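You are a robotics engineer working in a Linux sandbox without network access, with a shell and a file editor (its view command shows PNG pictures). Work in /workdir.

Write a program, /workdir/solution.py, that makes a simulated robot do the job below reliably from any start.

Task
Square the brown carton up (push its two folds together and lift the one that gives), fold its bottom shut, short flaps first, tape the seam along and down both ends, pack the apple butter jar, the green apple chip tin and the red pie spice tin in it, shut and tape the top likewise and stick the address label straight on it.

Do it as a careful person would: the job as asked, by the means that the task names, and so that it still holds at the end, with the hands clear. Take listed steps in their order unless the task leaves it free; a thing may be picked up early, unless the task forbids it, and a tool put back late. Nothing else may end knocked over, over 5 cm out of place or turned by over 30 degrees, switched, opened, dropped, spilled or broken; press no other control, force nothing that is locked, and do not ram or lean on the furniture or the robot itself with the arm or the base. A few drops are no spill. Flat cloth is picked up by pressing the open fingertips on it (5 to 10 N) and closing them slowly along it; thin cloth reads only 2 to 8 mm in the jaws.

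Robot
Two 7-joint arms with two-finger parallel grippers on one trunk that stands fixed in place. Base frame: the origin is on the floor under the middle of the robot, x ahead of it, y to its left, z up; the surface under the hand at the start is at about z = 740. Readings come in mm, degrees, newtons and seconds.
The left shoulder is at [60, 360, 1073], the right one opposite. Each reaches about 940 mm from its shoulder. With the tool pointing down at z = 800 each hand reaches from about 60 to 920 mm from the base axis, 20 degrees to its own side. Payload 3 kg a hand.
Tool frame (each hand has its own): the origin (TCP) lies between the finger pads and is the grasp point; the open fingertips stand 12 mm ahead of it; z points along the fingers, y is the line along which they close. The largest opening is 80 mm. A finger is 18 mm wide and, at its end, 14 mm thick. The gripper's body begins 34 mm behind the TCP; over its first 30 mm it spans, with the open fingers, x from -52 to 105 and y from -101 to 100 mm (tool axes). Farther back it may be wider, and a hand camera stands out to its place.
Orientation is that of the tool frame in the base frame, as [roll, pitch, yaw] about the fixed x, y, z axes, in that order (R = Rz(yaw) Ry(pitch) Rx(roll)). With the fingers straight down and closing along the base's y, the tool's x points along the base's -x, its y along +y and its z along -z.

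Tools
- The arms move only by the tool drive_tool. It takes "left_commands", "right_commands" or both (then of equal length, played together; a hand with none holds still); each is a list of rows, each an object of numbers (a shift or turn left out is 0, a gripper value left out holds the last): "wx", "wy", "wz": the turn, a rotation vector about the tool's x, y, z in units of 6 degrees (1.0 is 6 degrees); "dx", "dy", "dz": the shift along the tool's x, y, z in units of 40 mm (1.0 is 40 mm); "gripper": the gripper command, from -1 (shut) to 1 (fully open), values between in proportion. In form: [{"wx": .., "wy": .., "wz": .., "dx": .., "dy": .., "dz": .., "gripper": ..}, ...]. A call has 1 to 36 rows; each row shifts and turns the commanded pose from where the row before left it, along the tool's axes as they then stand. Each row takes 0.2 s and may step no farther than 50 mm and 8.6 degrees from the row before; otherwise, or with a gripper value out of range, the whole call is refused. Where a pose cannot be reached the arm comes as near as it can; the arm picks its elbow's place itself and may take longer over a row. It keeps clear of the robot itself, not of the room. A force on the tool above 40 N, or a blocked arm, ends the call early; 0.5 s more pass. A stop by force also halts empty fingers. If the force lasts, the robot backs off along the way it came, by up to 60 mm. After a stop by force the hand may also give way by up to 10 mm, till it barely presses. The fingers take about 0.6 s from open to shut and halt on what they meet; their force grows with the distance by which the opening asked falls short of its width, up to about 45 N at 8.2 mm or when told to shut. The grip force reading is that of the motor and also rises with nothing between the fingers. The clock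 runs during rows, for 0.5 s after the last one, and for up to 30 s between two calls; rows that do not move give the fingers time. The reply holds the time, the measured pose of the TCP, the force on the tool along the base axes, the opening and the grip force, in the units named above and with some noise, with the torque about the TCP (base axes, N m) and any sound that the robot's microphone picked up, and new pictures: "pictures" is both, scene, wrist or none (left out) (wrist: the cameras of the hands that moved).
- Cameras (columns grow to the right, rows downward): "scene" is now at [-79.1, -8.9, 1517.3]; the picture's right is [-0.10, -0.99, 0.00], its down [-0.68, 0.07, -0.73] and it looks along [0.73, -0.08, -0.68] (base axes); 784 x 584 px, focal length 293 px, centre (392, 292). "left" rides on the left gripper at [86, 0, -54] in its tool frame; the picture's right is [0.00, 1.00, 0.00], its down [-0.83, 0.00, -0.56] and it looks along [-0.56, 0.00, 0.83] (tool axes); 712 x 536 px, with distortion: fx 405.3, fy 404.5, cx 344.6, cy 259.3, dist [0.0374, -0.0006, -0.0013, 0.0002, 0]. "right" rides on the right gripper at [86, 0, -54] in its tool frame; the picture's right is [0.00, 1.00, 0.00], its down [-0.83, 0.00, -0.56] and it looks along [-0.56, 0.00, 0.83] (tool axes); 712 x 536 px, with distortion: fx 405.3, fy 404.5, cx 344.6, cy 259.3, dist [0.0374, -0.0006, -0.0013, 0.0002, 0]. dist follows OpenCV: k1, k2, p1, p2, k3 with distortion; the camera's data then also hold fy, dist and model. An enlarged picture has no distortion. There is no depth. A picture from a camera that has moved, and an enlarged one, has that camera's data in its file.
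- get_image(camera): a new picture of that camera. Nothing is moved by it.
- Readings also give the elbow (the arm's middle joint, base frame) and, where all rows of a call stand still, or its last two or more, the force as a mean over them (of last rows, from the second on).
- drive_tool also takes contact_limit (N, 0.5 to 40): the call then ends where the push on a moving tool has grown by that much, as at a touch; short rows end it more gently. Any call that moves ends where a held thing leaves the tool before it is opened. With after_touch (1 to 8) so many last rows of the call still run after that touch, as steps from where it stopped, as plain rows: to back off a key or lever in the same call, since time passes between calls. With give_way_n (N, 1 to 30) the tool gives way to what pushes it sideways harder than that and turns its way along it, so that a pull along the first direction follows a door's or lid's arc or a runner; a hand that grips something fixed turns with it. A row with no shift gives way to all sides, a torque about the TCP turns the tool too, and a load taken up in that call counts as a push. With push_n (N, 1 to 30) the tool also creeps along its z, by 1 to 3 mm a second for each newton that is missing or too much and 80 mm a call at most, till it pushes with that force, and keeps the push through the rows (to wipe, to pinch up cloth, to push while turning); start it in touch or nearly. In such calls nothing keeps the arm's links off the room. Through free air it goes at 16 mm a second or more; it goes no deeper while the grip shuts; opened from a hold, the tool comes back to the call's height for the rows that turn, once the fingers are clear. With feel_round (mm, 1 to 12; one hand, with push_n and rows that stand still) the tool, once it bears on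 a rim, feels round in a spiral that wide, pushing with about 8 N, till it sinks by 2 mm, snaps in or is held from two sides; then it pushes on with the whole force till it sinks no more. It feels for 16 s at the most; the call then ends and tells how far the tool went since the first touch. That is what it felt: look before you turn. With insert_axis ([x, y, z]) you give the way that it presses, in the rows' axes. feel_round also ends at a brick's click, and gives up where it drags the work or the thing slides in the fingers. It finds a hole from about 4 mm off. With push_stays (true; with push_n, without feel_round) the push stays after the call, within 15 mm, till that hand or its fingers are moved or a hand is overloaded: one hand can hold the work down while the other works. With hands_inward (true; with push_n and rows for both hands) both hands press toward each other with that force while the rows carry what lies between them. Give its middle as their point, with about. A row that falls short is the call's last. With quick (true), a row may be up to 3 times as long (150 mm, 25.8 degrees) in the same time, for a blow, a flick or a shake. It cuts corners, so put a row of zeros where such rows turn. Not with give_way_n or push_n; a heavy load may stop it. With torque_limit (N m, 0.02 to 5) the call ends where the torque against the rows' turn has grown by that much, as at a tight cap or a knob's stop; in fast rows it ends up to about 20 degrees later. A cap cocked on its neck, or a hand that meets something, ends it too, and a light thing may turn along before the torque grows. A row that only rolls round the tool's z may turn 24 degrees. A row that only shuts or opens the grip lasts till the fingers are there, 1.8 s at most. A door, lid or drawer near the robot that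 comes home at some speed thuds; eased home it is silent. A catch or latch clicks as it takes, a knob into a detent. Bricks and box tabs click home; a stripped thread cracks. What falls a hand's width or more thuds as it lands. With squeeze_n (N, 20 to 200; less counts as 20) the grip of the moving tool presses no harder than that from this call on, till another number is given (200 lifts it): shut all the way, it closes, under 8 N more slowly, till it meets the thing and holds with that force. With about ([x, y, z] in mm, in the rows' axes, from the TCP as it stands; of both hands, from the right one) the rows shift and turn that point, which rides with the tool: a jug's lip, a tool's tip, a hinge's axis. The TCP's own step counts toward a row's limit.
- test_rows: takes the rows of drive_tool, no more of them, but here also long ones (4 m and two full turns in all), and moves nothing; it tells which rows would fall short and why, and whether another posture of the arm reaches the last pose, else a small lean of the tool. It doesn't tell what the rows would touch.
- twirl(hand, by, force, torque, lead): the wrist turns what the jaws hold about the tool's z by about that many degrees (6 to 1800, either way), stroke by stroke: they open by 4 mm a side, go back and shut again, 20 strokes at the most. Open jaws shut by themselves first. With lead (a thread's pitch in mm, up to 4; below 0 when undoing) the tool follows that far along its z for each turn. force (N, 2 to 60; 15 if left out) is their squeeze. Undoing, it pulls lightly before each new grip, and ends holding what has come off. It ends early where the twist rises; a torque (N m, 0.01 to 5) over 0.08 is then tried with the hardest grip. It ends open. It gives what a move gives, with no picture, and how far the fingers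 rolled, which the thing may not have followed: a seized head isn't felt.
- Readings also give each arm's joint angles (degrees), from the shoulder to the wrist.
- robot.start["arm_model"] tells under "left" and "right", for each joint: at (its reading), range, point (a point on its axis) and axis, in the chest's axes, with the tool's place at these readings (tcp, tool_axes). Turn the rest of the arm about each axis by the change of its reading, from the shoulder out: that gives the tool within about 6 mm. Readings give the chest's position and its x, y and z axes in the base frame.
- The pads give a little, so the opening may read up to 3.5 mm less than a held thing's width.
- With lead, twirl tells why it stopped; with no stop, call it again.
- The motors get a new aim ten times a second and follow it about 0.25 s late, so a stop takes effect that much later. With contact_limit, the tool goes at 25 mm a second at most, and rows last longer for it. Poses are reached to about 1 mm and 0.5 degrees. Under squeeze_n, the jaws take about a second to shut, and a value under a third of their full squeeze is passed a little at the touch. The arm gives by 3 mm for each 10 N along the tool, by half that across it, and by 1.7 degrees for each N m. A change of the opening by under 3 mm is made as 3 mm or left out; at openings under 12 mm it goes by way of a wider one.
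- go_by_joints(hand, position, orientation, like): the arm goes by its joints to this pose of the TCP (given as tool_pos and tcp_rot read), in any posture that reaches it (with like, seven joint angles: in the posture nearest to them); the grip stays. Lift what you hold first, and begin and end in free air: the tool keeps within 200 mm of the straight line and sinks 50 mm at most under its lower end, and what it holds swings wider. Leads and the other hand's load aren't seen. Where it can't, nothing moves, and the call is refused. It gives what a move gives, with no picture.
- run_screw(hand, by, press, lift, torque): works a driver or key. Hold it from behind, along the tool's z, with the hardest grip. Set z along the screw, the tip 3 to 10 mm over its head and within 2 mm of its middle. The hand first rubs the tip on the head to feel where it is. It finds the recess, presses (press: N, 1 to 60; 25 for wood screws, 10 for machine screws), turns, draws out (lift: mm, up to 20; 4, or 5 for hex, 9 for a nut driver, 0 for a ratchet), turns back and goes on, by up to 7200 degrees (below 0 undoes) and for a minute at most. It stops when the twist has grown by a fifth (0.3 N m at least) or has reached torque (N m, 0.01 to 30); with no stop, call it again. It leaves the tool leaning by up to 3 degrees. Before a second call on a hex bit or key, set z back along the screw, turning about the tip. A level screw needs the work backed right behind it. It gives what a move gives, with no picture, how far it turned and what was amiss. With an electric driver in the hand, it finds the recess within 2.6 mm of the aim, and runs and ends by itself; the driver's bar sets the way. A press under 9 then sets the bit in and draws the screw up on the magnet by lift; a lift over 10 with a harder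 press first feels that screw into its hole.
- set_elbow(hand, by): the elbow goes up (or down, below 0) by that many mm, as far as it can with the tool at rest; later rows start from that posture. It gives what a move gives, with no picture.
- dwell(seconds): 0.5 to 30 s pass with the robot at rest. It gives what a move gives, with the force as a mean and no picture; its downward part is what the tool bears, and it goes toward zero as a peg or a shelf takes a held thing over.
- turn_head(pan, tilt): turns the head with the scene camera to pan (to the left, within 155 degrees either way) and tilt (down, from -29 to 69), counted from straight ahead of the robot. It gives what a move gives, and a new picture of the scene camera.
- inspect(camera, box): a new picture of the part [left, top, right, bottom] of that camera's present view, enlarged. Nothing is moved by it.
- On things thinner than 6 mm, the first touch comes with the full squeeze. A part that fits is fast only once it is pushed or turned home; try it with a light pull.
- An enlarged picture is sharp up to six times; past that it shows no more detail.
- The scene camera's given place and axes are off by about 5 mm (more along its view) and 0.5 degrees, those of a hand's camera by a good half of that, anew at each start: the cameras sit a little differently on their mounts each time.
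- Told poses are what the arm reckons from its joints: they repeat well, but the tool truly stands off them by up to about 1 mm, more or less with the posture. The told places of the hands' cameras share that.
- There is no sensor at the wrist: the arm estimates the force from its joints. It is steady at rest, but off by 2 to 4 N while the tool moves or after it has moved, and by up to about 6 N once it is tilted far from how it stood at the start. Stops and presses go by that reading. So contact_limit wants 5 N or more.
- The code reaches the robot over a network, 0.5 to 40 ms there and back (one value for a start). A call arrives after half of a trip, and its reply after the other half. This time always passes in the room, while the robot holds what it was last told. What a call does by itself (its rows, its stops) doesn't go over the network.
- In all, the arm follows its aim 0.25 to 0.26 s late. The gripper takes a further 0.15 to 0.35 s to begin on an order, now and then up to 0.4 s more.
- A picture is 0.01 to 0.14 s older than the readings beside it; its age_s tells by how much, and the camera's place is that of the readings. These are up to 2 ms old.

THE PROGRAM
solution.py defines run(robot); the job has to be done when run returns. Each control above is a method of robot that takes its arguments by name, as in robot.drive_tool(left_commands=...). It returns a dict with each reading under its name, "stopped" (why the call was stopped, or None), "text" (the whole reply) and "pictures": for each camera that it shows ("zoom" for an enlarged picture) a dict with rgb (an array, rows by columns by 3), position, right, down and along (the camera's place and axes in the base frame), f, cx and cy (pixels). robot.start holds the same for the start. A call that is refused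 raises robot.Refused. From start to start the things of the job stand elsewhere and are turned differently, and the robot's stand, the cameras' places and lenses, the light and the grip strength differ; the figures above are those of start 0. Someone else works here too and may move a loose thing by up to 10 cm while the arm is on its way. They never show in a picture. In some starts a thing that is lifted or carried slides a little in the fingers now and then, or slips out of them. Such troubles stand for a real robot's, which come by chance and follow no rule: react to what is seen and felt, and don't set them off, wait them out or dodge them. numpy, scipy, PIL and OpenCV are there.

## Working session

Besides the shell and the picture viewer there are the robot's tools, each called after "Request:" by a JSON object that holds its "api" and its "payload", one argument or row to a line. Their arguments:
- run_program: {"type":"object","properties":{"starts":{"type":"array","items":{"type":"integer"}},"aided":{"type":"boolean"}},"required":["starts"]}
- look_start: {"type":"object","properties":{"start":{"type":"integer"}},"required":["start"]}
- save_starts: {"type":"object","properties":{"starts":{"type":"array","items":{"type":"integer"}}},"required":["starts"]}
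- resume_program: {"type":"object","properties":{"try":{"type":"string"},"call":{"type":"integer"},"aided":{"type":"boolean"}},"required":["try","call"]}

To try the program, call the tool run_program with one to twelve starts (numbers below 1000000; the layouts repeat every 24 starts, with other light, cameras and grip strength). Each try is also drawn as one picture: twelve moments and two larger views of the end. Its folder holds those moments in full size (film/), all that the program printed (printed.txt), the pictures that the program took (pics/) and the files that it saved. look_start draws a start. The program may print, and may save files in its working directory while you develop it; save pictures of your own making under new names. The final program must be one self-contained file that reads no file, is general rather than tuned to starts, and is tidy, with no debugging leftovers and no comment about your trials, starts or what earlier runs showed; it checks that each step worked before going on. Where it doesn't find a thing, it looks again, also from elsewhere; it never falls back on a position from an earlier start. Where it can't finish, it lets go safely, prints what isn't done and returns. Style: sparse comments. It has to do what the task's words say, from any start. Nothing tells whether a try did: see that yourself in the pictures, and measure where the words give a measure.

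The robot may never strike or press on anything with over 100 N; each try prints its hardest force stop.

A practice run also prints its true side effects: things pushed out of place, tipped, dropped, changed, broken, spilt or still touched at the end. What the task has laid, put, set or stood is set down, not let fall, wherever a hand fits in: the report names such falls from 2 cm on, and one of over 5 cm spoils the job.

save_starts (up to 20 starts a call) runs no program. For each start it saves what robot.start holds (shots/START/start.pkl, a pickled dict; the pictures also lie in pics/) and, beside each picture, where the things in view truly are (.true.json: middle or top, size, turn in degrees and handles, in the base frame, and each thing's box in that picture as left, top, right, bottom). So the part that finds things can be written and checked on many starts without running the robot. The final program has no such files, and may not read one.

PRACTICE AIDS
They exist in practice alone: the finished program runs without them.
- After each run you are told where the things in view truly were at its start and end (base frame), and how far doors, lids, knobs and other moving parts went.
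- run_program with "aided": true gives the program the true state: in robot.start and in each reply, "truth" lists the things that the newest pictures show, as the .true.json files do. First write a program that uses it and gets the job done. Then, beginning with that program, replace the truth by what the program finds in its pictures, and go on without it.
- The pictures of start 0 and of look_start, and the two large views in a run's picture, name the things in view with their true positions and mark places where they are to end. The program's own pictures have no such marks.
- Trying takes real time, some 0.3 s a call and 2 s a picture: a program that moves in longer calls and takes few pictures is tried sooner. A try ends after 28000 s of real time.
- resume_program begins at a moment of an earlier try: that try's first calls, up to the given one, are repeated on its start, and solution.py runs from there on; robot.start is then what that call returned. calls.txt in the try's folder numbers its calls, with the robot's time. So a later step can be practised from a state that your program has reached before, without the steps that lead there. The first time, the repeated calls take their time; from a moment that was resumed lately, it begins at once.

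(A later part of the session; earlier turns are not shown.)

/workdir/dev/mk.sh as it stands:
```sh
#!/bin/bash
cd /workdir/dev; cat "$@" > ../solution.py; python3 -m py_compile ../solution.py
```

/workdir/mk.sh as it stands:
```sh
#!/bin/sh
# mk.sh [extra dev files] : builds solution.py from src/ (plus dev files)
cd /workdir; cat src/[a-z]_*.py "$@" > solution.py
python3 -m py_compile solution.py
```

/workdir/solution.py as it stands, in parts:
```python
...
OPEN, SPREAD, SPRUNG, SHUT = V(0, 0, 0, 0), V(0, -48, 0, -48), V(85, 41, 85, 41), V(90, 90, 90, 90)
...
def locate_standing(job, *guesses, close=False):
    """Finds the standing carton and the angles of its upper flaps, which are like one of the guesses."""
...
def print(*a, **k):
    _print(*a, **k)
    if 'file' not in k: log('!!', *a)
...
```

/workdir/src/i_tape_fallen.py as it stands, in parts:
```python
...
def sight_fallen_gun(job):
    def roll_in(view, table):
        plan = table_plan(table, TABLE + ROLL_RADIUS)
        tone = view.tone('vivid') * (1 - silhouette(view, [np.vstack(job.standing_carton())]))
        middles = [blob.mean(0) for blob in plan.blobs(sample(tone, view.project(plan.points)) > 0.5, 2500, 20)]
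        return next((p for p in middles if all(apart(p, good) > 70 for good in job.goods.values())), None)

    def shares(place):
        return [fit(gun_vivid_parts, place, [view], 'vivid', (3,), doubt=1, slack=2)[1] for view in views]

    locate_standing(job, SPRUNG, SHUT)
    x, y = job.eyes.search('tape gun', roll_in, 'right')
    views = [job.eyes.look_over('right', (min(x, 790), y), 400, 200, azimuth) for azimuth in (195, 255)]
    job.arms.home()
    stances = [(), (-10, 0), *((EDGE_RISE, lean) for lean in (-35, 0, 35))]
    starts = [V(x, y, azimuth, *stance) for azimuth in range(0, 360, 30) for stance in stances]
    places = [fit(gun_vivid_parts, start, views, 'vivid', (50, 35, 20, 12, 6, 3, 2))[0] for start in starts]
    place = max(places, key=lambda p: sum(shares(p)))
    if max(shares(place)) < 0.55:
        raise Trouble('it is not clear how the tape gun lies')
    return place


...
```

```bash
cd /workdir && cat src/i_tape.py src/e_sight.py
```

```text
# ---------------------------------------------------------------- taping

# The hand in the gun's frame. So tilted, the camera's housing backs the handle against the roll's weight.
GUN_GRIP = pose((-36, -18.4, -6), aim(V(sin(13.5), 0, -cos(13.5)), -X))
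GUN_SLIDING_GRIP = pose((-45, -18.4, 13), aim(-Z, -X))


def locate_gun(job):
    job.gun = gun_at_hand(job)
    T = gun_frame(job.gun) @ GUN_GRIP
    job.arms.go('right', shifted(T, 120 * Z - 29 * heading(job.gun[2])), jaws=50, wait=2)
    place = best_fit(gun_red_parts, [job.gun], job.eyes.look('right'), 'red', 0.6, reaches=(10, 5, 3, 2))
    if place is None:
        raise Trouble('the tape gun is not where it was')
    job.gun = place


def holds_gun(arms):
    return 16 < arms.opening('right') < 28


def grip_gun(job, grip):
    arms, T = job.arms, gun_frame(job.gun) @ grip
    arms.go('right', pose(level(T[:3, 3], TABLE + 75), T[:3, :3]), jaws=46, step=25)
    if arms.go('right', T, step=10, wait=1, contact_limit=12):
        raise Trouble('the fingers struck the tape gun')
    arms.grip('right', 0)
    if not holds_gun(arms):
        raise Trouble('the fingers missed the tape gun')
    return T


def slide_gun(job, to):
    arms, T = job.arms, grip_gun(job, GUN_SLIDING_GRIP)
    U = gun_frame(to) @ GUN_SLIDING_GRIP
    arms.go('right', [shifted(T, 1.5 * Z), shifted(U, 1.5 * Z), U], step=12, wait=1)
    arms.grip('right', 50, wait=1)
    arms.go('right', shifted(U, 45 * Z), step=20)
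    job.gun = to


def room_for_gun(job, near):
    """The nearest place for the gun where the hand that holds it keeps clear of the label feeder."""
    for shift in range(0, 90, 5):
        place = near - shift * Y
        if clear_of(feeder(job.label) + label_sheet(job.label), carry(gun_frame(place) @ GUN_GRIP, HAND_POINTS)) > 14:
            break
    return place


def take_gun(job):
    """Lifts the gun from wherever it lies; job.gun is then where it is to be put down."""
    locate_gun(job)
    if job.gun_home is None:
        job.gun_home = job.gun
    place = room_for_gun(job, job.gun)
    if apart(place, job.gun) > 7:
        slide_gun(job, place)
        locate_gun(job)
    T = grip_gun(job, GUN_GRIP)
    job.arms.go('right', shifted(T, 120 * Z), step=15, wait=2)
    if not holds_gun(job.arms):
        raise Trouble('the tape gun slipped out of the fingers')
    job.gun = room_for_gun(job, job.gun_home)


def gun_way(job):
    """From over the gun's place to beside the carton. It turns nose down near the robot, where the arm has room."""
    T = gun_frame(job.gun) @ GUN_GRIP
    turning = pose((min(T[0, 3], 630), -400, 985), T[:3, :3])
    return [shifted(T, 120 * Z), turning, shifted(roller_at(job, 20, job.rim() + 70, 0), -200 * Y)]


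def put_gun_down(job):
    arms, T, way = job.arms, gun_frame(job.gun) @ GUN_GRIP, gun_way(job)
    arms.go('right', way[::-1] if arms.aimed['right'][2, 2] > -0.7 else way[0], step=25, turn=6)
    arms.go('right', shifted(T, 0.5 * Z), step=5, wait=2, contact_limit=9)
    arms.grip('right', 46, wait=1)
    arms.go('right', shifted(T, 110 * Z), step=25)


def return_gun(job):
    locate_gun(job)
    if apart(job.gun, job.gun_home) > 100 or abs(wrap(job.gun[2] - job.gun_home[2])) > 20:
        take_gun(job)
        put_gun_down(job)
        locate_gun(job)
    if apart(job.gun, job.gun_home) > 15:
        slide_gun(job, job.gun_home)
        job.gun = job.eyes.search('tape gun', find_gun, 'right')
    job.arms.home()
    if apart(job.gun, job.gun_home) > 25:
        raise Trouble('the tape gun is not back in its place')


def roller_at(job, along, z, lean):
    """The hand's pose for the gun with its roller there on the seam, its handle leaning away from the robot."""
    ahead = heading(job.box[2])
    nose, roll_side = -cos(lean) * Z - sin(lean) * ahead, cos(lean) * ahead - sin(lean) * Z
    R = np.column_stack([nose, roll_side, np.cross(nose, roll_side)])
    return pose(job.on_box(along, 0, z) - R @ ROLLER, R) @ GUN_GRIP


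def hold_flaps(job):
    """Presses the long flaps down near the robot, and tells whether the fingers have met them."""
    def hold(dz):
        return pose(job.on_box(-75, 0, job.rim() + 2 + TIP + dz), down(job.box[2] + 180))

    arms = job.arms
    arms.go('left', [hold(110), hold(60)], jaws=70, step=30, wait=1)
    idle = arms.force('left')[2]
    arms.go('left', hold(8), step=8)
    arms.go('left', hold(-7), step=4, wait=2)
    return arms.force('left')[2] - idle > 6


def hold_from_the_side(job):
    """Once tape holds the far half of the seam, the left hand makes way for the gun."""
    arms, top = job.arms, job.rim() + 1.75
    ahead, left = heading(job.box[2]), heading(job.box[2] + 90)

    def side(dz):
        return touching(aim(-left - Z, left), job.on_box(10, 56, top + dz), Z)

    T = arms.aimed['left']
    arms.go('left', shifted(T, 25 * Z), step=8)
    arms.go('left', [shifted(T, 40 * Z + 60 * left - 20 * ahead), shifted(T, 60 * Z + 160 * left - 20 * ahead),
                     shifted(side(60), 110 * left), side(25)], jaws=60)
    arms.go('left', side(-10), step=8, wait=2)


def run_tape(job):
    """Up the far wall, along the seam and down the near wall, where a tilt of the gun cuts the tape.

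    The roller is felt onto each face and lifted round the corners, on which it would jam.
    """
    arms, top, ahead = job.arms, job.rim() + 1.75, heading(job.box[2])
    wall, shut = HALF_LENGTH + CARD / 2 + ROLLER_RADIUS, arms.opening('right')

    def at(along, dz, lean, sag=0):
        T = roller_at(job, along, top + dz, lean)
        return turned(T, T[:3, 3], np.cross(Z, ahead), -sag)

    def pried():
        """The angle by which the gun has turned between the jaws, going by their opening."""
        return (arms.opening('right') - shut) / 0.26

    def bear(way, normal, push, give):
        """How far into the face the roller is aimed to push so hard, with give mm for a newton.

        It pushes harder while no tape is heard to rip off the roll. Where the push pries the jaws open
        first, it also tells how much more would be needed.
        """
        idle, width, depth = arms.force('right') @ normal, arms.opening('right'), push * give * 0.7
        rips = arms.heard['rip']
        for _ in range(6):
            arms.go('right', way(depth), step=4, wait=2)
            missing = (push + 4 * (arms.heard['rip'] == rips) - (arms.force('right') @ normal - idle)) * give
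            if missing < 1.5 * give:
                return depth + min(missing, 0), 0
            if arms.opening('right') > width + 0.35:
                return depth, 5
            depth += min(missing, 4)
        raise Trouble('the roller does not bear on the carton')

    def roll(*way):
        if arms.go('right', way, step=5, wait=1, contact_limit=15):
            raise Trouble('the tape gun caught on the carton')

    arms.go('right', gun_way(job), step=25, turn=6)
    for harder in (0, 3, 6):
        arms.go('right', at(140, 45, -4), step=25, turn=6)
        arms.go('right', at(wall + 14, -47, -4), step=20, wait=2)
        depth, more = bear(lambda d: at(wall - d, -47, -4), ahead, 6.5, 1.1)
        snaps, far = arms.heard['snap'], wall - depth - more - harder
        roll(at(far, -10, -4), at(far, -2, -4), at(far + 4, 20, -4))
        arms.go('right', at(94, 20, 5), step=6, turn=4, wait=2)
        high = ROLLER_RADIUS - bear(lambda d: at(94, ROLLER_RADIUS - d, 5), Z, 8, 0.5)[0]
        if arms.heard['snap'] == snaps:
            break
        arms.go('right', at(94, 45, 5), step=10)
    roll(at(20, high, 15))
    hold_from_the_side(job)
    roll(at(-40, high - 1, 8), at(-98, high - 1.5, 5))
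    # The flatter the gun lies, the less the wall's push pries a weak grip open.
    flat = np.interp(arms.squeeze('right'), (20, 30), (-76, -64))
    arms.go('right', [at(-108, high + 6, 0), at(-wall - 4, high, -30), at(-wall - 7, -9, flat)], step=12, turn=5, wait=2)
    sag = pried()
    depth, more = bear(lambda d: at(d - wall, -9, flat, sag), -ahead, 6.5, 0.7)
    roll(at(depth + more / 2 - wall, -50, flat, sag))
    for depth, lean in ((50, -52), (50, -42), (50, -38), (50, -35), (48, -31)):
        arms.go('right', at(2 - wall, -depth, lean, pried()), turn=3, wait=1)
        if 'snap' in arms.last['text']:
            break
    arms.go('right', shifted(arms.aimed['right'], -28 * ahead), step=15)
    job.tape_run = True


def leave_seam(job):
    """The gun comes off the carton before the hand that steadies it."""
    arms, top = job.arms, job.rim() + 1.75
    roller = carry(arms.aimed['right'] @ inverse(GUN_GRIP), ROLLER)
    over_carton = roller[1] > job.box[1] - 100
    if over_carton:
        arms.go('right', shifted(arms.aimed['right'], max(0, top + 45 - roller[2]) * Z), step=15)
    T = arms.aimed['left']
    arms.go('left', [shifted(T, 70 * Z), shifted(T, 100 * Z + 80 * heading(job.box[2] + 90)), HOME['left']], step=30)
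    if over_carton:
        arms.go('right', roller_at(job, -60, top + 80, 0), step=25, turn=6)


def taped(job, view, stations, least):
    """Whether at nearly all the stations (along, z) the carton's middle differs in colour from its sides."""
    def colours(across):
        points = np.array([[job.on_box(along, b, z) for b in across] for along, z in stations])
        return np.log(np.median(sample(view.rgb, view.project(points)), axis=1) + 10)

    sides = (colours(range(-55, -36, 2)) + colours(range(37, 56, 2))) / 2
    return (np.linalg.norm(colours(range(-12, 13, 2)) - sides, axis=1) > least).mean() > 0.9


def fully_taped(job):
    def end_taped(view, along):
        return taped(job, view, [(along, top - depth) for depth in range(12, 36, 2)], 0.25)

    views = locate_standing(job, SHUT, SPRUNG, close=True)
    top, wall = job.rim() + 1.75, HALF_LENGTH + CARD / 2
    seam_taped = any(taped(job, view, [(along, top) for along in range(-90, 91, 6)], 0.08) for view in views)
    if not (job.flaps[[LEFT, RIGHT]].min() > 70 and seam_taped and end_taped(views[0], -wall)):
        return False
    aside = pose(job.on_box(40, 120, top + 120), down(job.box[2] + 100))
    job.arms.go('left', aside, jaws=80)
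    view = job.eyes.look_over('left', job.on_box(wall, 0, 0), top - TABLE + 110, 75, job.box[2] + 15)
    job.arms.go('left', aside)
    return end_taped(view, wall)


def tape_seam(job):
    if not (job.tape_run and fully_taped(job)):
        locate_standing(job, SPRUNG, SHUT, close=True)
        job.attempt(take_gun)
        try:
            if not hold_flaps(job):
                raise Trouble('the fingers have not come down on the flaps')
            run_tape(job)
        finally:
            leave_seam(job)
            if holds_gun(job.arms):
                put_gun_down(job)
        if not fully_taped(job):
            job.tape_run = False
            raise Trouble('the tape does not run along the seam and down both ends')
    job.tape_run = False


# ---------------------------------------------------------------- looking

def camera_over(point, height, back, azimuth=180):
    """A hand pose whose camera is that far above the table and looks at the point from that azimuth."""
    return pose(level(point, TABLE + height - 54) + (back - 86) * heading(azimuth), down(azimuth))


class Eyes:
    def __init__(self, arms):
        self.arms = arms
        self.lenses = {'scene': Lens(6, 0.6), 'left': Lens(3, 0.35), 'right': Lens(3, 0.35)}
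        self.wide = self.table = None

    def look(self, camera):
        return View(self.arms.robot.get_image(camera=camera)['pictures'][camera], self.lenses[camera])

    def zoom(self, points):
        """An enlarged picture from the head that takes in these points."""
        uv = self.wide.project(points)
        size = self.wide.size
        half = size * np.clip((np.ptp(uv, axis=0) / size).max(), 1 / 6, 1) / 2
        middle = np.clip((uv.min(0) + uv.max(0)) / 2, half, size - half)
        reply = self.arms.robot.inspect(camera='scene', box=[*(middle - half).tolist(), *(middle + half).tolist()])
        return View(reply['pictures']['zoom'], self.lenses['scene'])

    def zoom_at(self, point, radius, height=0):
        return self.zoom(level(point) + block((-radius, radius), (-radius, radius), (0, height)))

    def zoom_across(self, right, left):
        return self.zoom(block((self.table.front - 20, self.table.front + 560), (right, left), (TABLE,)))

    def look_over(self, hand, point, height, back, azimuth=180):
        self.arms.go(hand, camera_over(point, height, back, azimuth), jaws=80, wait=2)
        return self.look(hand)

    def survey(self):
        """Finds the table and the flat carton, and uses the carton to true up all three cameras."""
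        for pan, tilt in ((0, 45), (0, 52), (8, 40)):
            reply = self.arms.call('turn_head', pan=pan, tilt=tilt)
            self.wide = View(reply['pictures']['scene'], self.lenses['scene'])
            self.table = find_table(self.wide)
            place = find_flat_carton(self.wide, self.table)
            if place is not None:
                break
        else:
            raise Trouble('the flat carton is not to be seen')
        views = [self.zoom_at(place, 210)]
        around = Plan((self.table.front + 10, place[0] + 200), (place[1] - 350, place[1] + 350), TABLE, 8).points
        for hand, side in (('left', 105), ('right', 255)):
            views += [self.look_over(hand, place, 360, 200, azimuth) for azimuth in (180, side)]
            views[-2].learn_grey(around.reshape(-1, 3))
            self.arms.home(hand)
        lenses = list(self.lenses.values())
        place, share = fit(flat_carton, place, views, 'card', (28, 14, 6, 3, 3, 3), lenses, slack=3)
        if share < 0.7:
            for lens in lenses:
                lens.error = np.zeros(6)
            raise Trouble('the cameras do not agree on where the carton lies')
        self.table = find_table(self.wide)
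        return place

    def search(self, name, finder, hand):
        """Looks for a thing with the head, and then from above with that hand."""
        table, side = self.table, 1 if hand == 'left' else -1
        self.arms.home()
        halves = [(-150, table.left), (table.left - 1300, 0)][::side]
        for half in halves:
            place = finder(self.zoom_across(*half), table)
            if place is not None:
                return place
        for y in (500, 250, 0):
            place = finder(self.look_over(hand, (min(table.front + 230, 760), side * y), 380, 230), table)
            if place is not None:
                self.arms.home(hand)
                return place
        raise Trouble(f'the {name} is not to be seen')
```

```bash
cd /workdir && cat src/g_square.py src/h_close.py
```

```text
# ---------------------------------------------------------------- squaring the carton up

def slide_carton(job):
    """Draws the flat carton, with two fingertips on it, to where both hands get at its folds."""
    def fingers(place, turn):
        return pose(level(place, TABLE + 25), down(180 + turn))

    arms = job.arms
    for _ in range(6):
        job.locate_flat_carton()
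        goal = job.site.flat
        turn = np.clip(wrap(goal[2] - job.box[2]), -110, 110)
        if apart(job.box, goal) < 12 and abs(turn) < 5:
            return
        T = fingers(job.box, -turn / 2)
        hand = 'left' if leeway('left', T, shifted(T, 120 * Z)) > 10 else 'right'
        if leeway(hand, fingers(goal, turn / 2)) < 10:
            goal = V(goal[0], 0)
        arms.go(hand, [shifted(T, 120 * Z), shifted(T, 12 * Z)], jaws=80)
        arms.go(hand, shifted(T, -3 * Z), step=4)
        arms.go(hand, [], wait=4, push_n=12)
        arms.sync(hand)
        T = arms.aimed[hand]
        way = [T] * 3 + [pose(V(T[0, 3], goal[1], T[2, 3]), T[:3, :3]), pose(level(goal, T[2, 3]), down(180 + turn / 2))]
        arms.go(hand, way, step=12, turn=4, push_n=12)
        arms.sync(hand)
        arms.go(hand, shifted(arms.aimed[hand], 120 * Z), wait=2)
        arms.sync(hand)
        job.box = V(*goal[:2], job.box[2] + turn)
    raise Trouble('the flat carton does not follow the fingers')


class Folds:
    """Hand poses at the lying carton: u runs along the wall on the table, from its middle to the right."""
    LEFT_TIP, OPENING = V(-9, 0, TIP), 36
    # Each leg: the corner's angle, the fingers' preload, the left end's rise and the left hand's lean.
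    LEGS = np.array([(30, 4, 0, 0), (40, 2, 0, 0), (48, 1, 0, 0), (54, 1, 2, 14), (62, 1, 4, 27), (72, 0, 7, 38),
                     (80, 0, 7, 40), (88, 0, 7, 40)])

    def __init__(self, arms, place, corner):
        self.arms, self.corner, self.right = arms, corner, heading(place[2])
        self.ahead = np.cross(Z, self.right)
        self.origin = level(place) - 70 * cos(corner) * self.right
        self.ends = V(-240, 97) + 140 * cos(corner) + 2 * sin(corner)  # where the folds would be if it were flat

    def left_at(self, u, z, lean=0):
        R = aim(rot(self.ahead, -lean) @ -Z, -self.right)
        return pose(self.origin + u * self.right + z * Z - R @ self.LEFT_TIP, R)

    def right_tip(self, finger):
        return V(0, finger * self.OPENING / 2, TIP)

    def right_at(self, u, z, lean=20, finger=-1):
        R = aim(rot(self.ahead, lean) @ -Z, -self.ahead)
        return pose(self.origin + u * self.right + z * Z - R @ self.right_tip(finger), R)

    def hands(self, legs, up=0):
        left, right = self.ends
        return ([self.left_at(left + 140 * (1 - cos(corner)) - 4 * sin(corner) + 200 * (1 - cos(rise)) + preload,
                              1.5 + 200 * sin(rise) + up, lean) for corner, preload, rise, lean in legs],
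                [self.right_at(right - preload, 140 * sin(corner) + 1 + up) for corner, preload, _, _ in legs])

    def where(self, hand, tip):
        p = carry(self.arms.pose(hand), tip) - self.origin
        return p @ self.right, p[2]

    def tips(self):
        return V(self.where('left', self.LEFT_TIP)[0], self.where('right', self.right_tip(-1))[0])

    def squeeze(self):
        return (self.arms.force('right') - self.arms.force('left')) @ self.right / 2


def break_open(job, height):
    """Pushes the flat carton's folds together, the right one at that height, and lifts that one."""
    arms = job.arms
    folds = Folds(arms, job.box, 2)

    def beside(inward, up=0):
        return folds.left_at(inward - 114, 1.5 + up), folds.right_at(254 - inward, height + up)

    arms.move(folds.left_at(-114, 130), folds.right_at(254, 130), jaws={'left': 45, 'right': folds.OPENING})
    arms.move(folds.left_at(-114, 35), folds.right_at(254, 40), step=30)
    if arms.move(*beside(0, 3.5), step=8, wait=2, contact_limit=12):
        raise Trouble('a finger struck the flat carton')
    idle, inward = folds.squeeze(), 12
    while True:
        arms.move(*beside(inward), step=3, wait=2)
        if folds.squeeze() - idle > 29:
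            break
        inward += min(8, (32 - folds.squeeze() + idle) * 0.42)
        if inward > 42:
            arms.move(*beside(0), step=5)
            raise Trouble('the folds do not push back')
    folds.ends = folds.tips()
    give = (np.ptp(folds.ends) - 368) / 2 + inward
    arms.move(*folds.hands([(6, give, 0, 0), (10, give, 0, 0), (14, give * 0.8, 0, 0), (20, give * 0.45, 0, 0)]), step=5, wait=1)
    if np.ptp(folds.ends) - np.ptp(folds.tips()) < 4.2:
        arms.move(*[[near, far] for near, far in zip(beside(14), beside(0))], step=5)
        raise Trouble('the fold does not give')
    return folds


def take_folds(job, corner):
    """Sets the hands to a carton that is already partly open."""
    arms = job.arms
    folds = Folds(arms, job.box, corner)
    lean = np.interp(corner, folds.LEGS[:, 0], folds.LEGS[:, 3])
    clear = [(corner, -14, 0, lean)]
    arms.move(*folds.hands(clear, 130), jaws={'left': 45, 'right': folds.OPENING})
    arms.move(*folds.hands(clear, 35), step=30)
    if arms.move(*folds.hands(clear, 3.5), step=8, wait=2, contact_limit=12):
        raise Trouble('a finger struck the carton')
    arms.move(*folds.hands([(corner, 2, 0, lean)]), step=4)
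    return folds


def raise_walls(arms, folds):
    """Brings the folds together until the walls stand; the right hand then keeps the carton from springing back."""
    legs = [(corner, preload, min(rise, (corner - folds.corner) / 3), lean)
            for corner, preload, rise, lean in folds.LEGS if corner > folds.corner]
    arms.move(*folds.hands(legs), step=7, turn=4)
    T = arms.aimed['right']
    arms.go('right', [T] * 4 + [shifted(T, -15 * folds.right)], step=4, push_n=17, push_stays=True)
    T = arms.aimed['left']
    arms.go('left', [shifted(T, -15 * folds.right), shifted(T, 20 * Z - 45 * folds.right)], step=8)
    arms.go('left', [shifted(T, 130 * Z - 110 * folds.right), HOME['left']])


def overbend(job, folds, seconds):
    """Leans the walls well past upright and holds them there, since card springs back."""
    arms, tip = job.arms, folds.right_tip(1)
    arms.go('right', shifted(arms.aimed['right'], -25 * folds.right), step=5, push_n=14)
    foot = folds.where('right', tip)[0] - 140 * cos(104)

    def on_corner(corner, dz, lean=4):
        return folds.right_at(foot + 140 * cos(corner), 140 * sin(corner) + dz, lean, 1)

    arms.go('right', [on_corner(110, 5, 14), on_corner(117, 4, 8), on_corner(125, 4), on_corner(133, 4)], step=7)
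    arms.go('right', [], wait=8, push_n=9, push_stays=True)
    arms.call('dwell', seconds=seconds)
    u, z = folds.where('right', tip)
    foot, dz = u - 140 * cos(135), z - 140 * sin(135)
    arms.go('right', [on_corner(corner, dz - 2) for corner in (128, 120, 112, 105, 97, 90)] + [on_corner(90, dz + 12)], step=7)
    arms.go('right', [on_corner(90, dz + 90), HOME['right']], wait=2)
    arms.sync()
    job.box = V(*(folds.origin + (foot - 100) * folds.right)[:2], job.box[2])


def locate_lying(job):
    (corner,), _ = job.locate_box('lying', lambda p: lying_carton(p[:3], p[3]), [(90,), (65,), (40,), (12,)], (20,))
    return corner


def square_up(job):
    corner = locate_lying(job) if job.squeezed else 0
    if corner < 7:
        slide_carton(job)
        job.squeezed = True
    if corner < 82:
        folds = break_open(job, next(job.fold_heights)) if corner < 7 else take_folds(job, corner)
        raise_walls(job.arms, folds)
        overbend(job, folds, 28)
        corner = locate_lying(job)
    if abs(corner - 90) > 8:
        raise Trouble(f'the carton stands at {corner:.0f} degrees, not square')


def hang_by_flap(job, hinge, way):
    """Pinches a level flap whose hinge lies along `way` from the hand, lifts the carton and lets it hang."""
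    arms = job.arms
    R = aim(cos(20) * way - sin(20) * Z, np.cross(Z, way))
    T = pose(hinge - 47 * R[:, 2], R)
    arms.swing('left', shifted(T, 130 * Z - 110 * R[:, 2]), wrist_over('left', T)[1])
    arms.go('left', [shifted(T, 50 * Z - 80 * R[:, 2]), shifted(T, -55 * R[:, 2])], jaws=78)
    arms.go('left', T, step=15)
    if not 1 < arms.grip('left', 0, wait=3) < 7:
        raise Trouble('the fingers missed the flap')
    return T


def stand_bottom_up(job):
    arms, work = job.arms, job.site.work
    corner = locate_lying(job)
    right = heading(job.box[2])
    ahead = np.cross(Z, right)
    T = hang_by_flap(job, level(job.box, TABLE + 145) + 70 * cos(corner) * right - LONG_HINGE * ahead, ahead)
    hanging = pose(level(job.box, TABLE + 290), down(90))
    U = pose(level(work, TABLE + 223) + HALF_WIDTH * heading(work[2] + 90), down(work[2] + 180))
    arms.go('left', [shifted(T, 50 * Z), between(shifted(T, 130 * Z), hanging, 0.5), hanging, shifted(U, 45 * Z)], step=25, turn=6)
    arms.go('left', U, step=8, wait=2)
    arms.grip('left', 30)
    arms.go('left', shifted(U, 60 * Z), step=15)
    job.box = work.copy()
    locate_standing(job, OPEN)


# ---------------------------------------------------------------- folding the flaps

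def locate_standing(job, *guesses, close=False):
    """Finds the standing carton and the angles of its upper flaps, which are like one of the guesses."""
    def shape(p):
        return standing_carton(p[:3], p[3:7], p[7], job.bottom_up)

    above = job.rim() - TABLE + 290 if close else 0
    found, views = job.locate_box('standing', shape, [(*flaps, 90) for flaps in guesses], (6, 6, 6, 6, 4), above)
    job.flaps = V(*(flap_angle(job, views, flap, found[4]) if -25 < angle < 78 else angle for flap, angle in enumerate(found[:4])))
    if job.flaps[[LEFT, RIGHT]].max() > 20:
        job.flaps[[NEAR, FAR]] = SPRUNG[[NEAR, FAR]]
    return views


def flap_angle(job, views, flap, corner):
    """A folded flap is no part of the outline, so it is found by the sharp lines of its three edges."""
    slopes = [np.dstack(np.gradient(np.log(view.rgb[..., 0] + 20))[::-1]) for view in views]
    edges = (((1, 5), (3, 7)), ((0, 1), (2, 3)), ((4, 5), (6, 7)))

    def sharpness(slope, a, b):
        normal = unit(b - a)[::-1] * V(1, -1)
        lines = a + np.linspace(0.15, 0.85, 20)[:, None] * (b - a) + V(-1, 0, 1)[:, None, None] * normal
        steep = abs(sample(slope, lines) @ normal)
        return (steep / (steep + 0.05)).mean(1).max()

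    def match(angle):
        slab = standing_carton(job.box, OPEN + angle, corner, job.bottom_up)[3 * flap + 1]
        return sum(max(sharpness(slope, *view.project(slab[list(ends)])) for ends in faces)
                   for view, slope in zip(views, slopes) for faces in edges)

    return max(range(-40 if flap in (LEFT, RIGHT) else -10, 91, 2), key=match)


def touching(R, point, normal):
    """The pose with axes R whose fingertips touch, at point, a face with that outward normal."""
    return pose(point - R @ V(9 * np.clip(-5 * R[:, 0] @ normal, -1, 1), 0, TIP), R)


def preload(angle):
    return np.interp(angle, (0, 30), (3, 1))


def fold_short(hand, job, start):
    """Shut fingertips follow a short flap's edge past level: the left hand the near one, the right the far one."""
    arms, sign = job.arms, 1 if hand == 'left' else -1
    inward, side = sign * heading(job.box[2]), sign * heading(job.box[2] + 90)
    hinge = job.on_box(-sign * HALF_LENGTH, sign * 27, job.rim() - 4)
    most = 108 if job.bottom_up else 104

    def edge(angle, dz):
        lean = 0 if hand == 'left' else np.interp(angle, (20, 65), (20, 0))
        R = aim(-cos(lean) * Z - sin(lean) * side, side)
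        tip = hinge + (70 * sin(angle) - 4) * inward + (70 * cos(angle) + 1.75 * sin(angle) + dz) * Z + 9 * side
        return pose(tip - R @ V(9, 0, TIP), R)

    start = start if start > 8 else 0
    arms.go(hand, [edge(start, 70), edge(start, 14)], jaws=0, step=30)
    arms.go(hand, edge(start, -preload(start)), step=7, wait=1)
    arms.go(hand, [edge(a, -preload(a)) for a in np.linspace(start + 5, start + 30, 6)], step=6)
    arms.go(hand, [edge(a, -1) for a in np.linspace(start + 40, most, 8)], step=10, wait=3)
    arms.go(hand, [edge(a, 2) for a in np.linspace(most, 50, 5)] + [edge(50, 15)], step=14)
    arms.go(hand, [edge(50, 110), HOME[hand]])


def long_edge(job, hand, angle, dz):
    """Shut fingertips on the edge of the long flap on that hand's side."""
    inward = heading(job.box[2] + (-90 if hand == 'left' else 90))
    tilt = np.interp(angle, (0, 55), (10 if hand == 'left' else 28, 42))
    R = aim(sin(tilt) * inward - cos(tilt) * Z, -inward)
    along, outer = sin(angle) * inward + cos(angle) * Z, sin(angle) * Z - cos(angle) * inward
    edge = level(job.box, job.rim()) - HALF_WIDTH * inward + 70 * along + (1.75 + 9 * max(0, sin(angle + tilt - 90))) * outer
    return pose(edge + dz * Z - TIP * R[:, 2], R)


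def long_arc(job, hand, first, last, steps):
    return [long_edge(job, hand, a, -preload(a)) for a in np.linspace(first, last, steps)]


def leave_long(job, hand):
    arms = job.arms
    arms.go(hand, [long_edge(job, hand, a, 3) for a in np.linspace(90, 35, 5)] + [long_edge(job, hand, 35, 40)], step=14)
    arms.go(hand, [long_edge(job, hand, 20, 100), HOME[hand]])


def fold_right_long(job, start):
    """The left hand keeps both short flaps down until the long one is over them."""
    arms, left, start = job.arms, heading(job.box[2] + 90), start - 3.5

    def hold(dz):
        return pose(job.on_box(0, 38, job.rim() - 4 + TIP + dz), down(job.box[2] + 90))

    over = long_edge(job, 'right', start, 20)
    arms.move([hold(150), hold(55)], [shifted(over, 70 * Z - 60 * left), over], jaws={'left': 80, 'right': 0}, step=30)
    arms.go('left', hold(1), step=8, wait=1)
    arms.go('right', long_arc(job, 'right', start, start, 1), step=7, wait=2)
    arms.go('right', long_arc(job, 'right', start + 5, 40, 9), step=7)
    arms.go('left', [hold(30), shifted(hold(90), 4 * left), shifted(hold(170), 60 * left), HOME['left']], step=30)
    arms.go('right', long_arc(job, 'right', 48, 91, 6), step=9, wait=3)
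    leave_long(job, 'right')


def fold_left_long(job, start):
    arms, start = job.arms, start - 1
    arms.go('left', [long_edge(job, 'left', start, 80), long_edge(job, 'left', start, 14)], jaws=0, step=30)
    arms.go('left', long_arc(job, 'left', start, start, 1), step=7, wait=1)
    arms.go('left', long_arc(job, 'left', start + 5, 30, 7) + long_arc(job, 'left', 40, 91, 6), step=9, wait=3)
    leave_long(job, 'left')


def fold_flaps(job):
    """The short flaps first. Each one springs back to about its rest angle until tape holds it."""
    order = ((NEAR, partial(fold_short, 'left'), 57), (FAR, partial(fold_short, 'right'), 57),
             (RIGHT, fold_right_long, 41), (LEFT, fold_left_long, 41))
    locate_standing(job, job.flaps, close=True)
    for k, (flap, fold, rest) in enumerate(order):
        if any(job.flaps[later] > angle - 16 for later, _, angle in order[k:]):
            continue
        before = job.flaps.copy()
        fold(job, before[flap])
        job.flaps[flap] = rest
        locate_standing(job, job.flaps, before, close=True)
        if job.flaps[flap] <= rest - 16:
            raise Trouble('a flap has not stayed folded')
```

```bash
cd /workdir && cat src/j_pack.py && cat dev/x40.py && cat t26.py
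```

```text
# ---------------------------------------------------------------- turning over and packing

def stands_on_end(job):
    """From the head, the carton looks much the same either way up, so a hand looks from the side too."""
    shapes = (lambda p: carton_on_end(p[:3], p[3:]), lambda p: standing_carton(p[:3], p[3:], 90, False))
    options = dict(reaches=(30, 20, 10, 5, 3, 3), doubt=V(30, 30, 15, 2, 2, 2, 2), slack=3)
    job.arms.home()
    views = [job.eyes.zoom_at(job.box, 220, 260), job.eyes.look_over('left', job.box, 450, 220, job.box[2] + 90)]
    job.arms.home()
    for shifts in ((0,), (-70, 0, 70)):
        fits = [(*fit(shape, V(*job.box + shift, *OPEN), views, 'card', **options), k)
                for k, shape in enumerate(shapes) for shift in block(shifts, shifts, (0,))]
        found, share, k = max(fits, key=lambda f: f[1])
        if share > 0.6:
            job.box = found[:3]
            return k == 0
    raise Trouble('the carton is not seen standing')


def tip_on_end(job):
    """Two level hands take the carton by its long walls and turn it a quarter, its bottom going away."""
    locate_standing(job, SHUT, close=True)
    job.tipped = True
    arms, start = job.arms, job.box.copy()
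    ahead, left = heading(start[2]), heading(start[2] + 90)
    back, up = 62, 150
    reach = HALF_LENGTH + CARD / 2 + back
    end = V(job.site.work[0] + 60, max(100, job.site.work[1] + 40), TABLE)

    def hands(legs, off):
        """Each leg: the angle turned, the height of the grip and how far it has come to the end."""
        grip = level(start) - back * ahead
        return [[pose(grip + t * (end - grip) + z * Z + side * (85.5 + off) * left, rot(left, angle - 20) @ aim(-side * left, Z))
                 for angle, z, t in legs] for side in (1, -1)]

    arms.move(*hands([(0, 240, 0)], 55), jaws={'left': 34, 'right': 34})
    arms.move(*hands([(0, up, 0)], 16), step=25)
    arms.move(*hands([(0, up, 0)], -4), step=5, wait=2)
    way = [(a, up * cos(a) + reach * sin(a) + 14, a / 90) for a in range(0, 91, 10)]
    arms.move(*hands(way, -4), step=15, turn=6)
    arms.move(*hands([(90, reach - 1, 1)], -4), step=4, wait=1)
    arms.move(*hands([(90, reach - 1, 1)], 10), step=5)
    arms.move(*hands([(90, reach + 50, 1)], 30), step=25)
    job.box = V(*(end + (LONG_HINGE + FLAP - up) * ahead)[:2], start[2])
    if not stands_on_end(job):
        raise Trouble('the carton has not turned over')


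def stand_upright(job):
    arms, work, ahead = job.arms, job.site.work, heading(job.box[2])
    T = hang_by_flap(job, level(job.box, TABLE + 2 * HALF_LENGTH + CARD / 2) - SHORT_HINGE * ahead, ahead)
    hanging = pose(level(job.box, TABLE + 270), down(job.box[2] + 90))
    U = pose(level(work, TABLE + 150) + HALF_LENGTH * heading(work[2]), down(work[2] + 90))
    way = [shifted(T, 50 * Z), between(shifted(T, 90 * Z), hanging, 0.5), hanging, shifted(U, 45 * Z)]
    arms.go('left', way, step=25, turn=6)
    arms.go('left', U, step=8, wait=2)
    arms.grip('left', 30)
    arms.go('left', shifted(U, 60 * Z), step=15)
    job.box = work.copy()
    if stands_on_end(job):
        raise Trouble('the carton has not come upright')


def turn_over(job):
    """After a mishap the carton may stand either way up; the fingers then feel for its shut flaps."""
    if stands_on_end(job):
        stand_upright(job)
    elif not job.tipped or hold_flaps(job):
        tip_on_end(job)
        stand_upright(job)
    job.bottom_up, job.flaps = False, OPEN


def spread_long_flaps(job):
    """Bends them outward, so that the hand's body can come down to the rim."""
    def at(hand, angle, off=0, up=0):
        inward = heading(job.box[2] + (-90 if hand == 'left' else 90))
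        along, inner = sin(angle) * inward + cos(angle) * Z, cos(angle) * inward - sin(angle) * Z
        point = level(job.box, job.rim() + up) - HALF_WIDTH * inward + 48 * along + (1.75 + off) * inner
        return touching(aim(sin(20) * inward - cos(20) * Z, -inward), point, inner)

    arms = job.arms
    locate_standing(job, job.flaps, close=True)
    arms.move(*[[at(h, 0, -30, 120), at(h, 0, 16, 50)] for h in HANDS], jaws={'left': 60, 'right': 60})
    arms.move(*[[at(h, 0, 16)] + [at(h, a) for a in range(-10, -101, -15)] for h in HANDS], step=10, wait=2)
    arms.move(*[[at(h, -70), at(h, -45, 5), at(h, -45, 5, 100), HOME[h]] for h in HANDS], step=25)
    locate_standing(job, SPREAD, OPEN)
    if job.flaps[[LEFT, RIGHT]].max() > -30:
        raise Trouble('the long flaps have not stayed spread')


def erect_long_flaps(job):
    """Pushes them just past upright; they spring back to lean out a little, clear of the short flaps."""
    def at(hand, angle, off=0, up=0):
        inward = heading(job.box[2] + (-90 if hand == 'left' else 90))
        along, outer = sin(angle) * inward + cos(angle) * Z, sin(angle) * Z - cos(angle) * inward
        R = aim(sin(22) * inward - cos(22) * Z, -inward)
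        point = level(job.box, job.rim() + up) - (HALF_WIDTH + off) * inward + 52 * along + 1.75 * outer
        return pose(point - R @ V(-9, 0, TIP), R)

    arms = job.arms
    locate_standing(job, job.flaps)
    arms.move(*[[at(h, -50, 35, 100), at(h, -50, 35)] for h in HANDS], jaws={'left': 60, 'right': 60}, step=30)
    arms.move(*[[at(h, a) for a in np.linspace(-50, 7, 6)] for h in HANDS], step=12, wait=2)
    arms.move(*[[at(h, -38), at(h, -38, 20, 100), HOME[h]] for h in HANDS], step=25)
    locate_standing(job, SPREAD / 4, SPREAD)
    if job.flaps[[LEFT, RIGHT]].min() < -25:
        raise Trouble('the long flaps have not come up')


def goods_inside(job):
    """The goods seen in the open carton, each with its place along it."""
    inside = {}
    for side in (180, 90):
        view = job.eyes.look_over('left', job.box, 350, 100, job.box[2] + side)
        for good in GOODS:
            plan = Plan((job.box[0] - 100, job.box[0] + 100), (job.box[1] - 70, job.box[1] + 70), TABLE + good.height)
            for blob in plan.blobs(plan.tone(view, good.colour) > 0.5, 500, 14)[:1]:
                place, share = fit(lambda p: placed(pose(6 * Z), lid(good, p)), blob.mean(0), [view], good.colour)
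                inside[good] = level((place if share > 0.5 else blob.mean(0)) - job.box[:2], 0) @ heading(job.box[2])
        if job.lifted in inside:
            break
    return inside


def beside_carton(job, good, start):
    """Where to raise a good: well in from the table's edges and within reach, in case it falls and rolls."""
    best = V((job.eyes.table.front + 830) / 2, job.box[1] + 300, 0)
    for spot in sorted(best + block(range(-90, 61, 15), (-30, 0, 30), (0,)), key=partial(apart, best)):
        end = Clasp(*spot[:2], start.z, job.box[2] + 180, start.tilt)
        free = all(apart(spot, place) > 85 for other, place in job.goods.items() if other != good)
        if free and leeway('left', clasp_pose(end), clasp_pose(end, 190)) > 10:
            return end
    return start


def pack_good(good, job):
    """The jar goes to the far end, the green tin to the near one and the small red tin between them."""
    arms = job.arms
    locate_standing(job, job.flaps)
    inside = goods_inside(job) if job.lifted == good else job.packed
    if good not in inside:
        locate_goods(job)
        start = packing_clasp(good, job.obstacles())
        if start is None:
            put_aside(job, list(job.goods))
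            raise Trouble(f'there was no room for the hand at the {good.name}')
        way = carrying_way(job, good, start, beside_carton(job, good, start))
        take_good(job, good, approach(job, good, start))
        job.lifted = good
        arms.go('left', way, step=20, turn=6)
        lower_into_box(job, good, np.mean(list(inside.values())) if len(inside) == 2 else good.along)
        inside = goods_inside(job)
    if good not in inside:
        raise Trouble(f'the {good.name} is not seen in the carton')
    job.packed = inside
    del job.goods[good]


def lower_into_box(job, good, along):
    """Goes as deep as the hand's body lets it, which comes to lie on the spread flaps."""
    arms, T, width = job.arms, job.arms.aimed['left'], job.arms.opening('left')
    z = job.rim() + 2 - 37 * cos(good.tilt) + 22 * abs(sin(good.tilt))
    high = job.rim() + FLAP + good.height + 15
    arms.go('left', pose(level(T[:3, 3], high), T[:3, :3]), step=25)
    for across in (0, 12, -12):
        U = clasp_pose((*job.on_box(along, across, z), job.box[2] + 180, good.tilt))
        arms.go('left', [pose(level(U[:3, 3], max(z + 62, arms.aimed['left'][2, 3])), U[:3, :3]), shifted(U, 62 * Z)], step=25, wait=1)
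        if not holds(arms, good):
            raise Trouble(f'the {good.name} slipped out of the fingers')
        if not arms.go('left', U, step=5, wait=1, contact_limit=14) or arms.pose('left')[2, 3] < z + 12:
            break
        arms.go('left', shifted(U, 62 * Z), step=15)
    else:
        raise Trouble(f'there is no room for the {good.name} in the carton')
    push = 12 if abs(good.tilt) > 10 else 20
    arms.go('left', [], wait=5, push_n=push, push_stays=True)
    arms.go('left', [], jaws=width + 12, wait=5, push_n=push)
    arms.sync('left')
    arms.go('left', pose(level(U[:3, 3], high), U[:3, :3]), step=25)
def drop_gun(job, t):
    arms = job.arms
    locate_standing(job, job.flaps, SPRUNG, close=True)
    job.attempt(take_gun)
    way = gun_way(job) + [roller_at(job, 140, job.rim() + 47, -4)]
    k = min(int(t), 2)
    try:
        arms.go('right', way[:k + 1] + [between(way[k], way[k + 1], t - k)], step=25, turn=6)
        arms.grip('right', 60, wait=5)
    except Trouble as e:
        print('slip', e)
    arms.sync(); arms.home()
def drops(job, ts):
    for t in ts:
        drop_gun(job, t)
        try:
            job.attempt(locate_gun, 2); print('drop', t, 'recovered', job.gun - job.gun_home)
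            job.attempt(return_gun)
        except Trouble as e:
            print('drop', t, 'LOST', e); return
_sfg = sight_fallen_gun
def sight_fallen_gun(job):
    p = _sfg(job); print('  sighted', p, 'box', job.box); return p
def exp(job): drops(job, (2.0, 1.7, 2.3))
from lib import *
class E: pass
def job_of(run, stage, bottom_up, flaps, box=None):
    d=state(run,stage); job=FakeJob(box or d['box'],bottom_up); job.eyes=E(); t=d['table']
    job.eyes.table=Table(t[0],t[1],None if t[2] is None else np.array(t[2])); job.flaps=flaps
    job.goods={g:V(*d['goods'][g.name]) for g in GOODS if g.name in d['goods']}; job.label=V(*d['label']); job.gun_home=V(*d.get('gun_home',d['gun']))
    return job
def sight(views,x,y):
    def shares(place): return [fit(gun_vivid_parts, place, [view], 'vivid', (3,), doubt=1, slack=2)[1] for view in views]
    stances = [(), (-10, 0), *((EDGE_RISE, lean) for lean in (-35, 0, 35))]
    starts = [V(x, y, azimuth, *stance) for azimuth in range(0, 360, 30) for stance in stances]
    places = [fit(gun_vivid_parts, start, views, 'vivid', (50, 35, 20, 12, 6, 3, 2))[0] for start in starts]
    places.sort(key=lambda p: -sum(shares(p)))
    return places, shares
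if __name__=='__main__':
    for run,ns,xy in (('101_start186',['223_right','225_right'],(693,-245)),('100_start186',['215_right','218_right'],(750,-55))):
        vs=[view_of(run,n) for n in ns]; t=time.time(); P,sh=sight(vs,*xy); print(time.time()-t)
        for p in P[:12:2]: print(p,np.array(sh(p))*100)
        if run[2]=='1':
            sheet([draw(v,gun_vivid_parts(P[0])) for v in vs],2,800)
            job=job_of('099_start186','fold1',True,SPRUNG); a,w,l=plan_fetching(job,P[0]); print(a[-1],w[0][2,3],l[-1])
```

```bash
cd /workdir && sed -i 's/    locate_standing(job, SPRUNG, SHUT)\n    x, y/XX/' src/i_tape_fallen.py && python3 - <<'E'
p='/workdir/src/i_tape_fallen.py'
s=open(p).read()
old="    locate_standing(job, SPRUNG, SHUT)\n"
print(s.count(old))
s=s.replace(old,"    locate_standing(job, job.flaps, SPRUNG, SHUT)\n")
open(p,'w').write(s)
E
./mk.sh && wc -l solution.py && grep -n "def exp\|truth\|open(" solution.py; python3 -m pyflakes solution.py 2>&1 | head
```

```text
1
2127 solution.py
1173:def break_open(job, height):
1260:        folds = break_open(job, next(job.fold_heights)) if corner < 7 else take_folds(job, corner)
python3.13: No module named pyflakes
```

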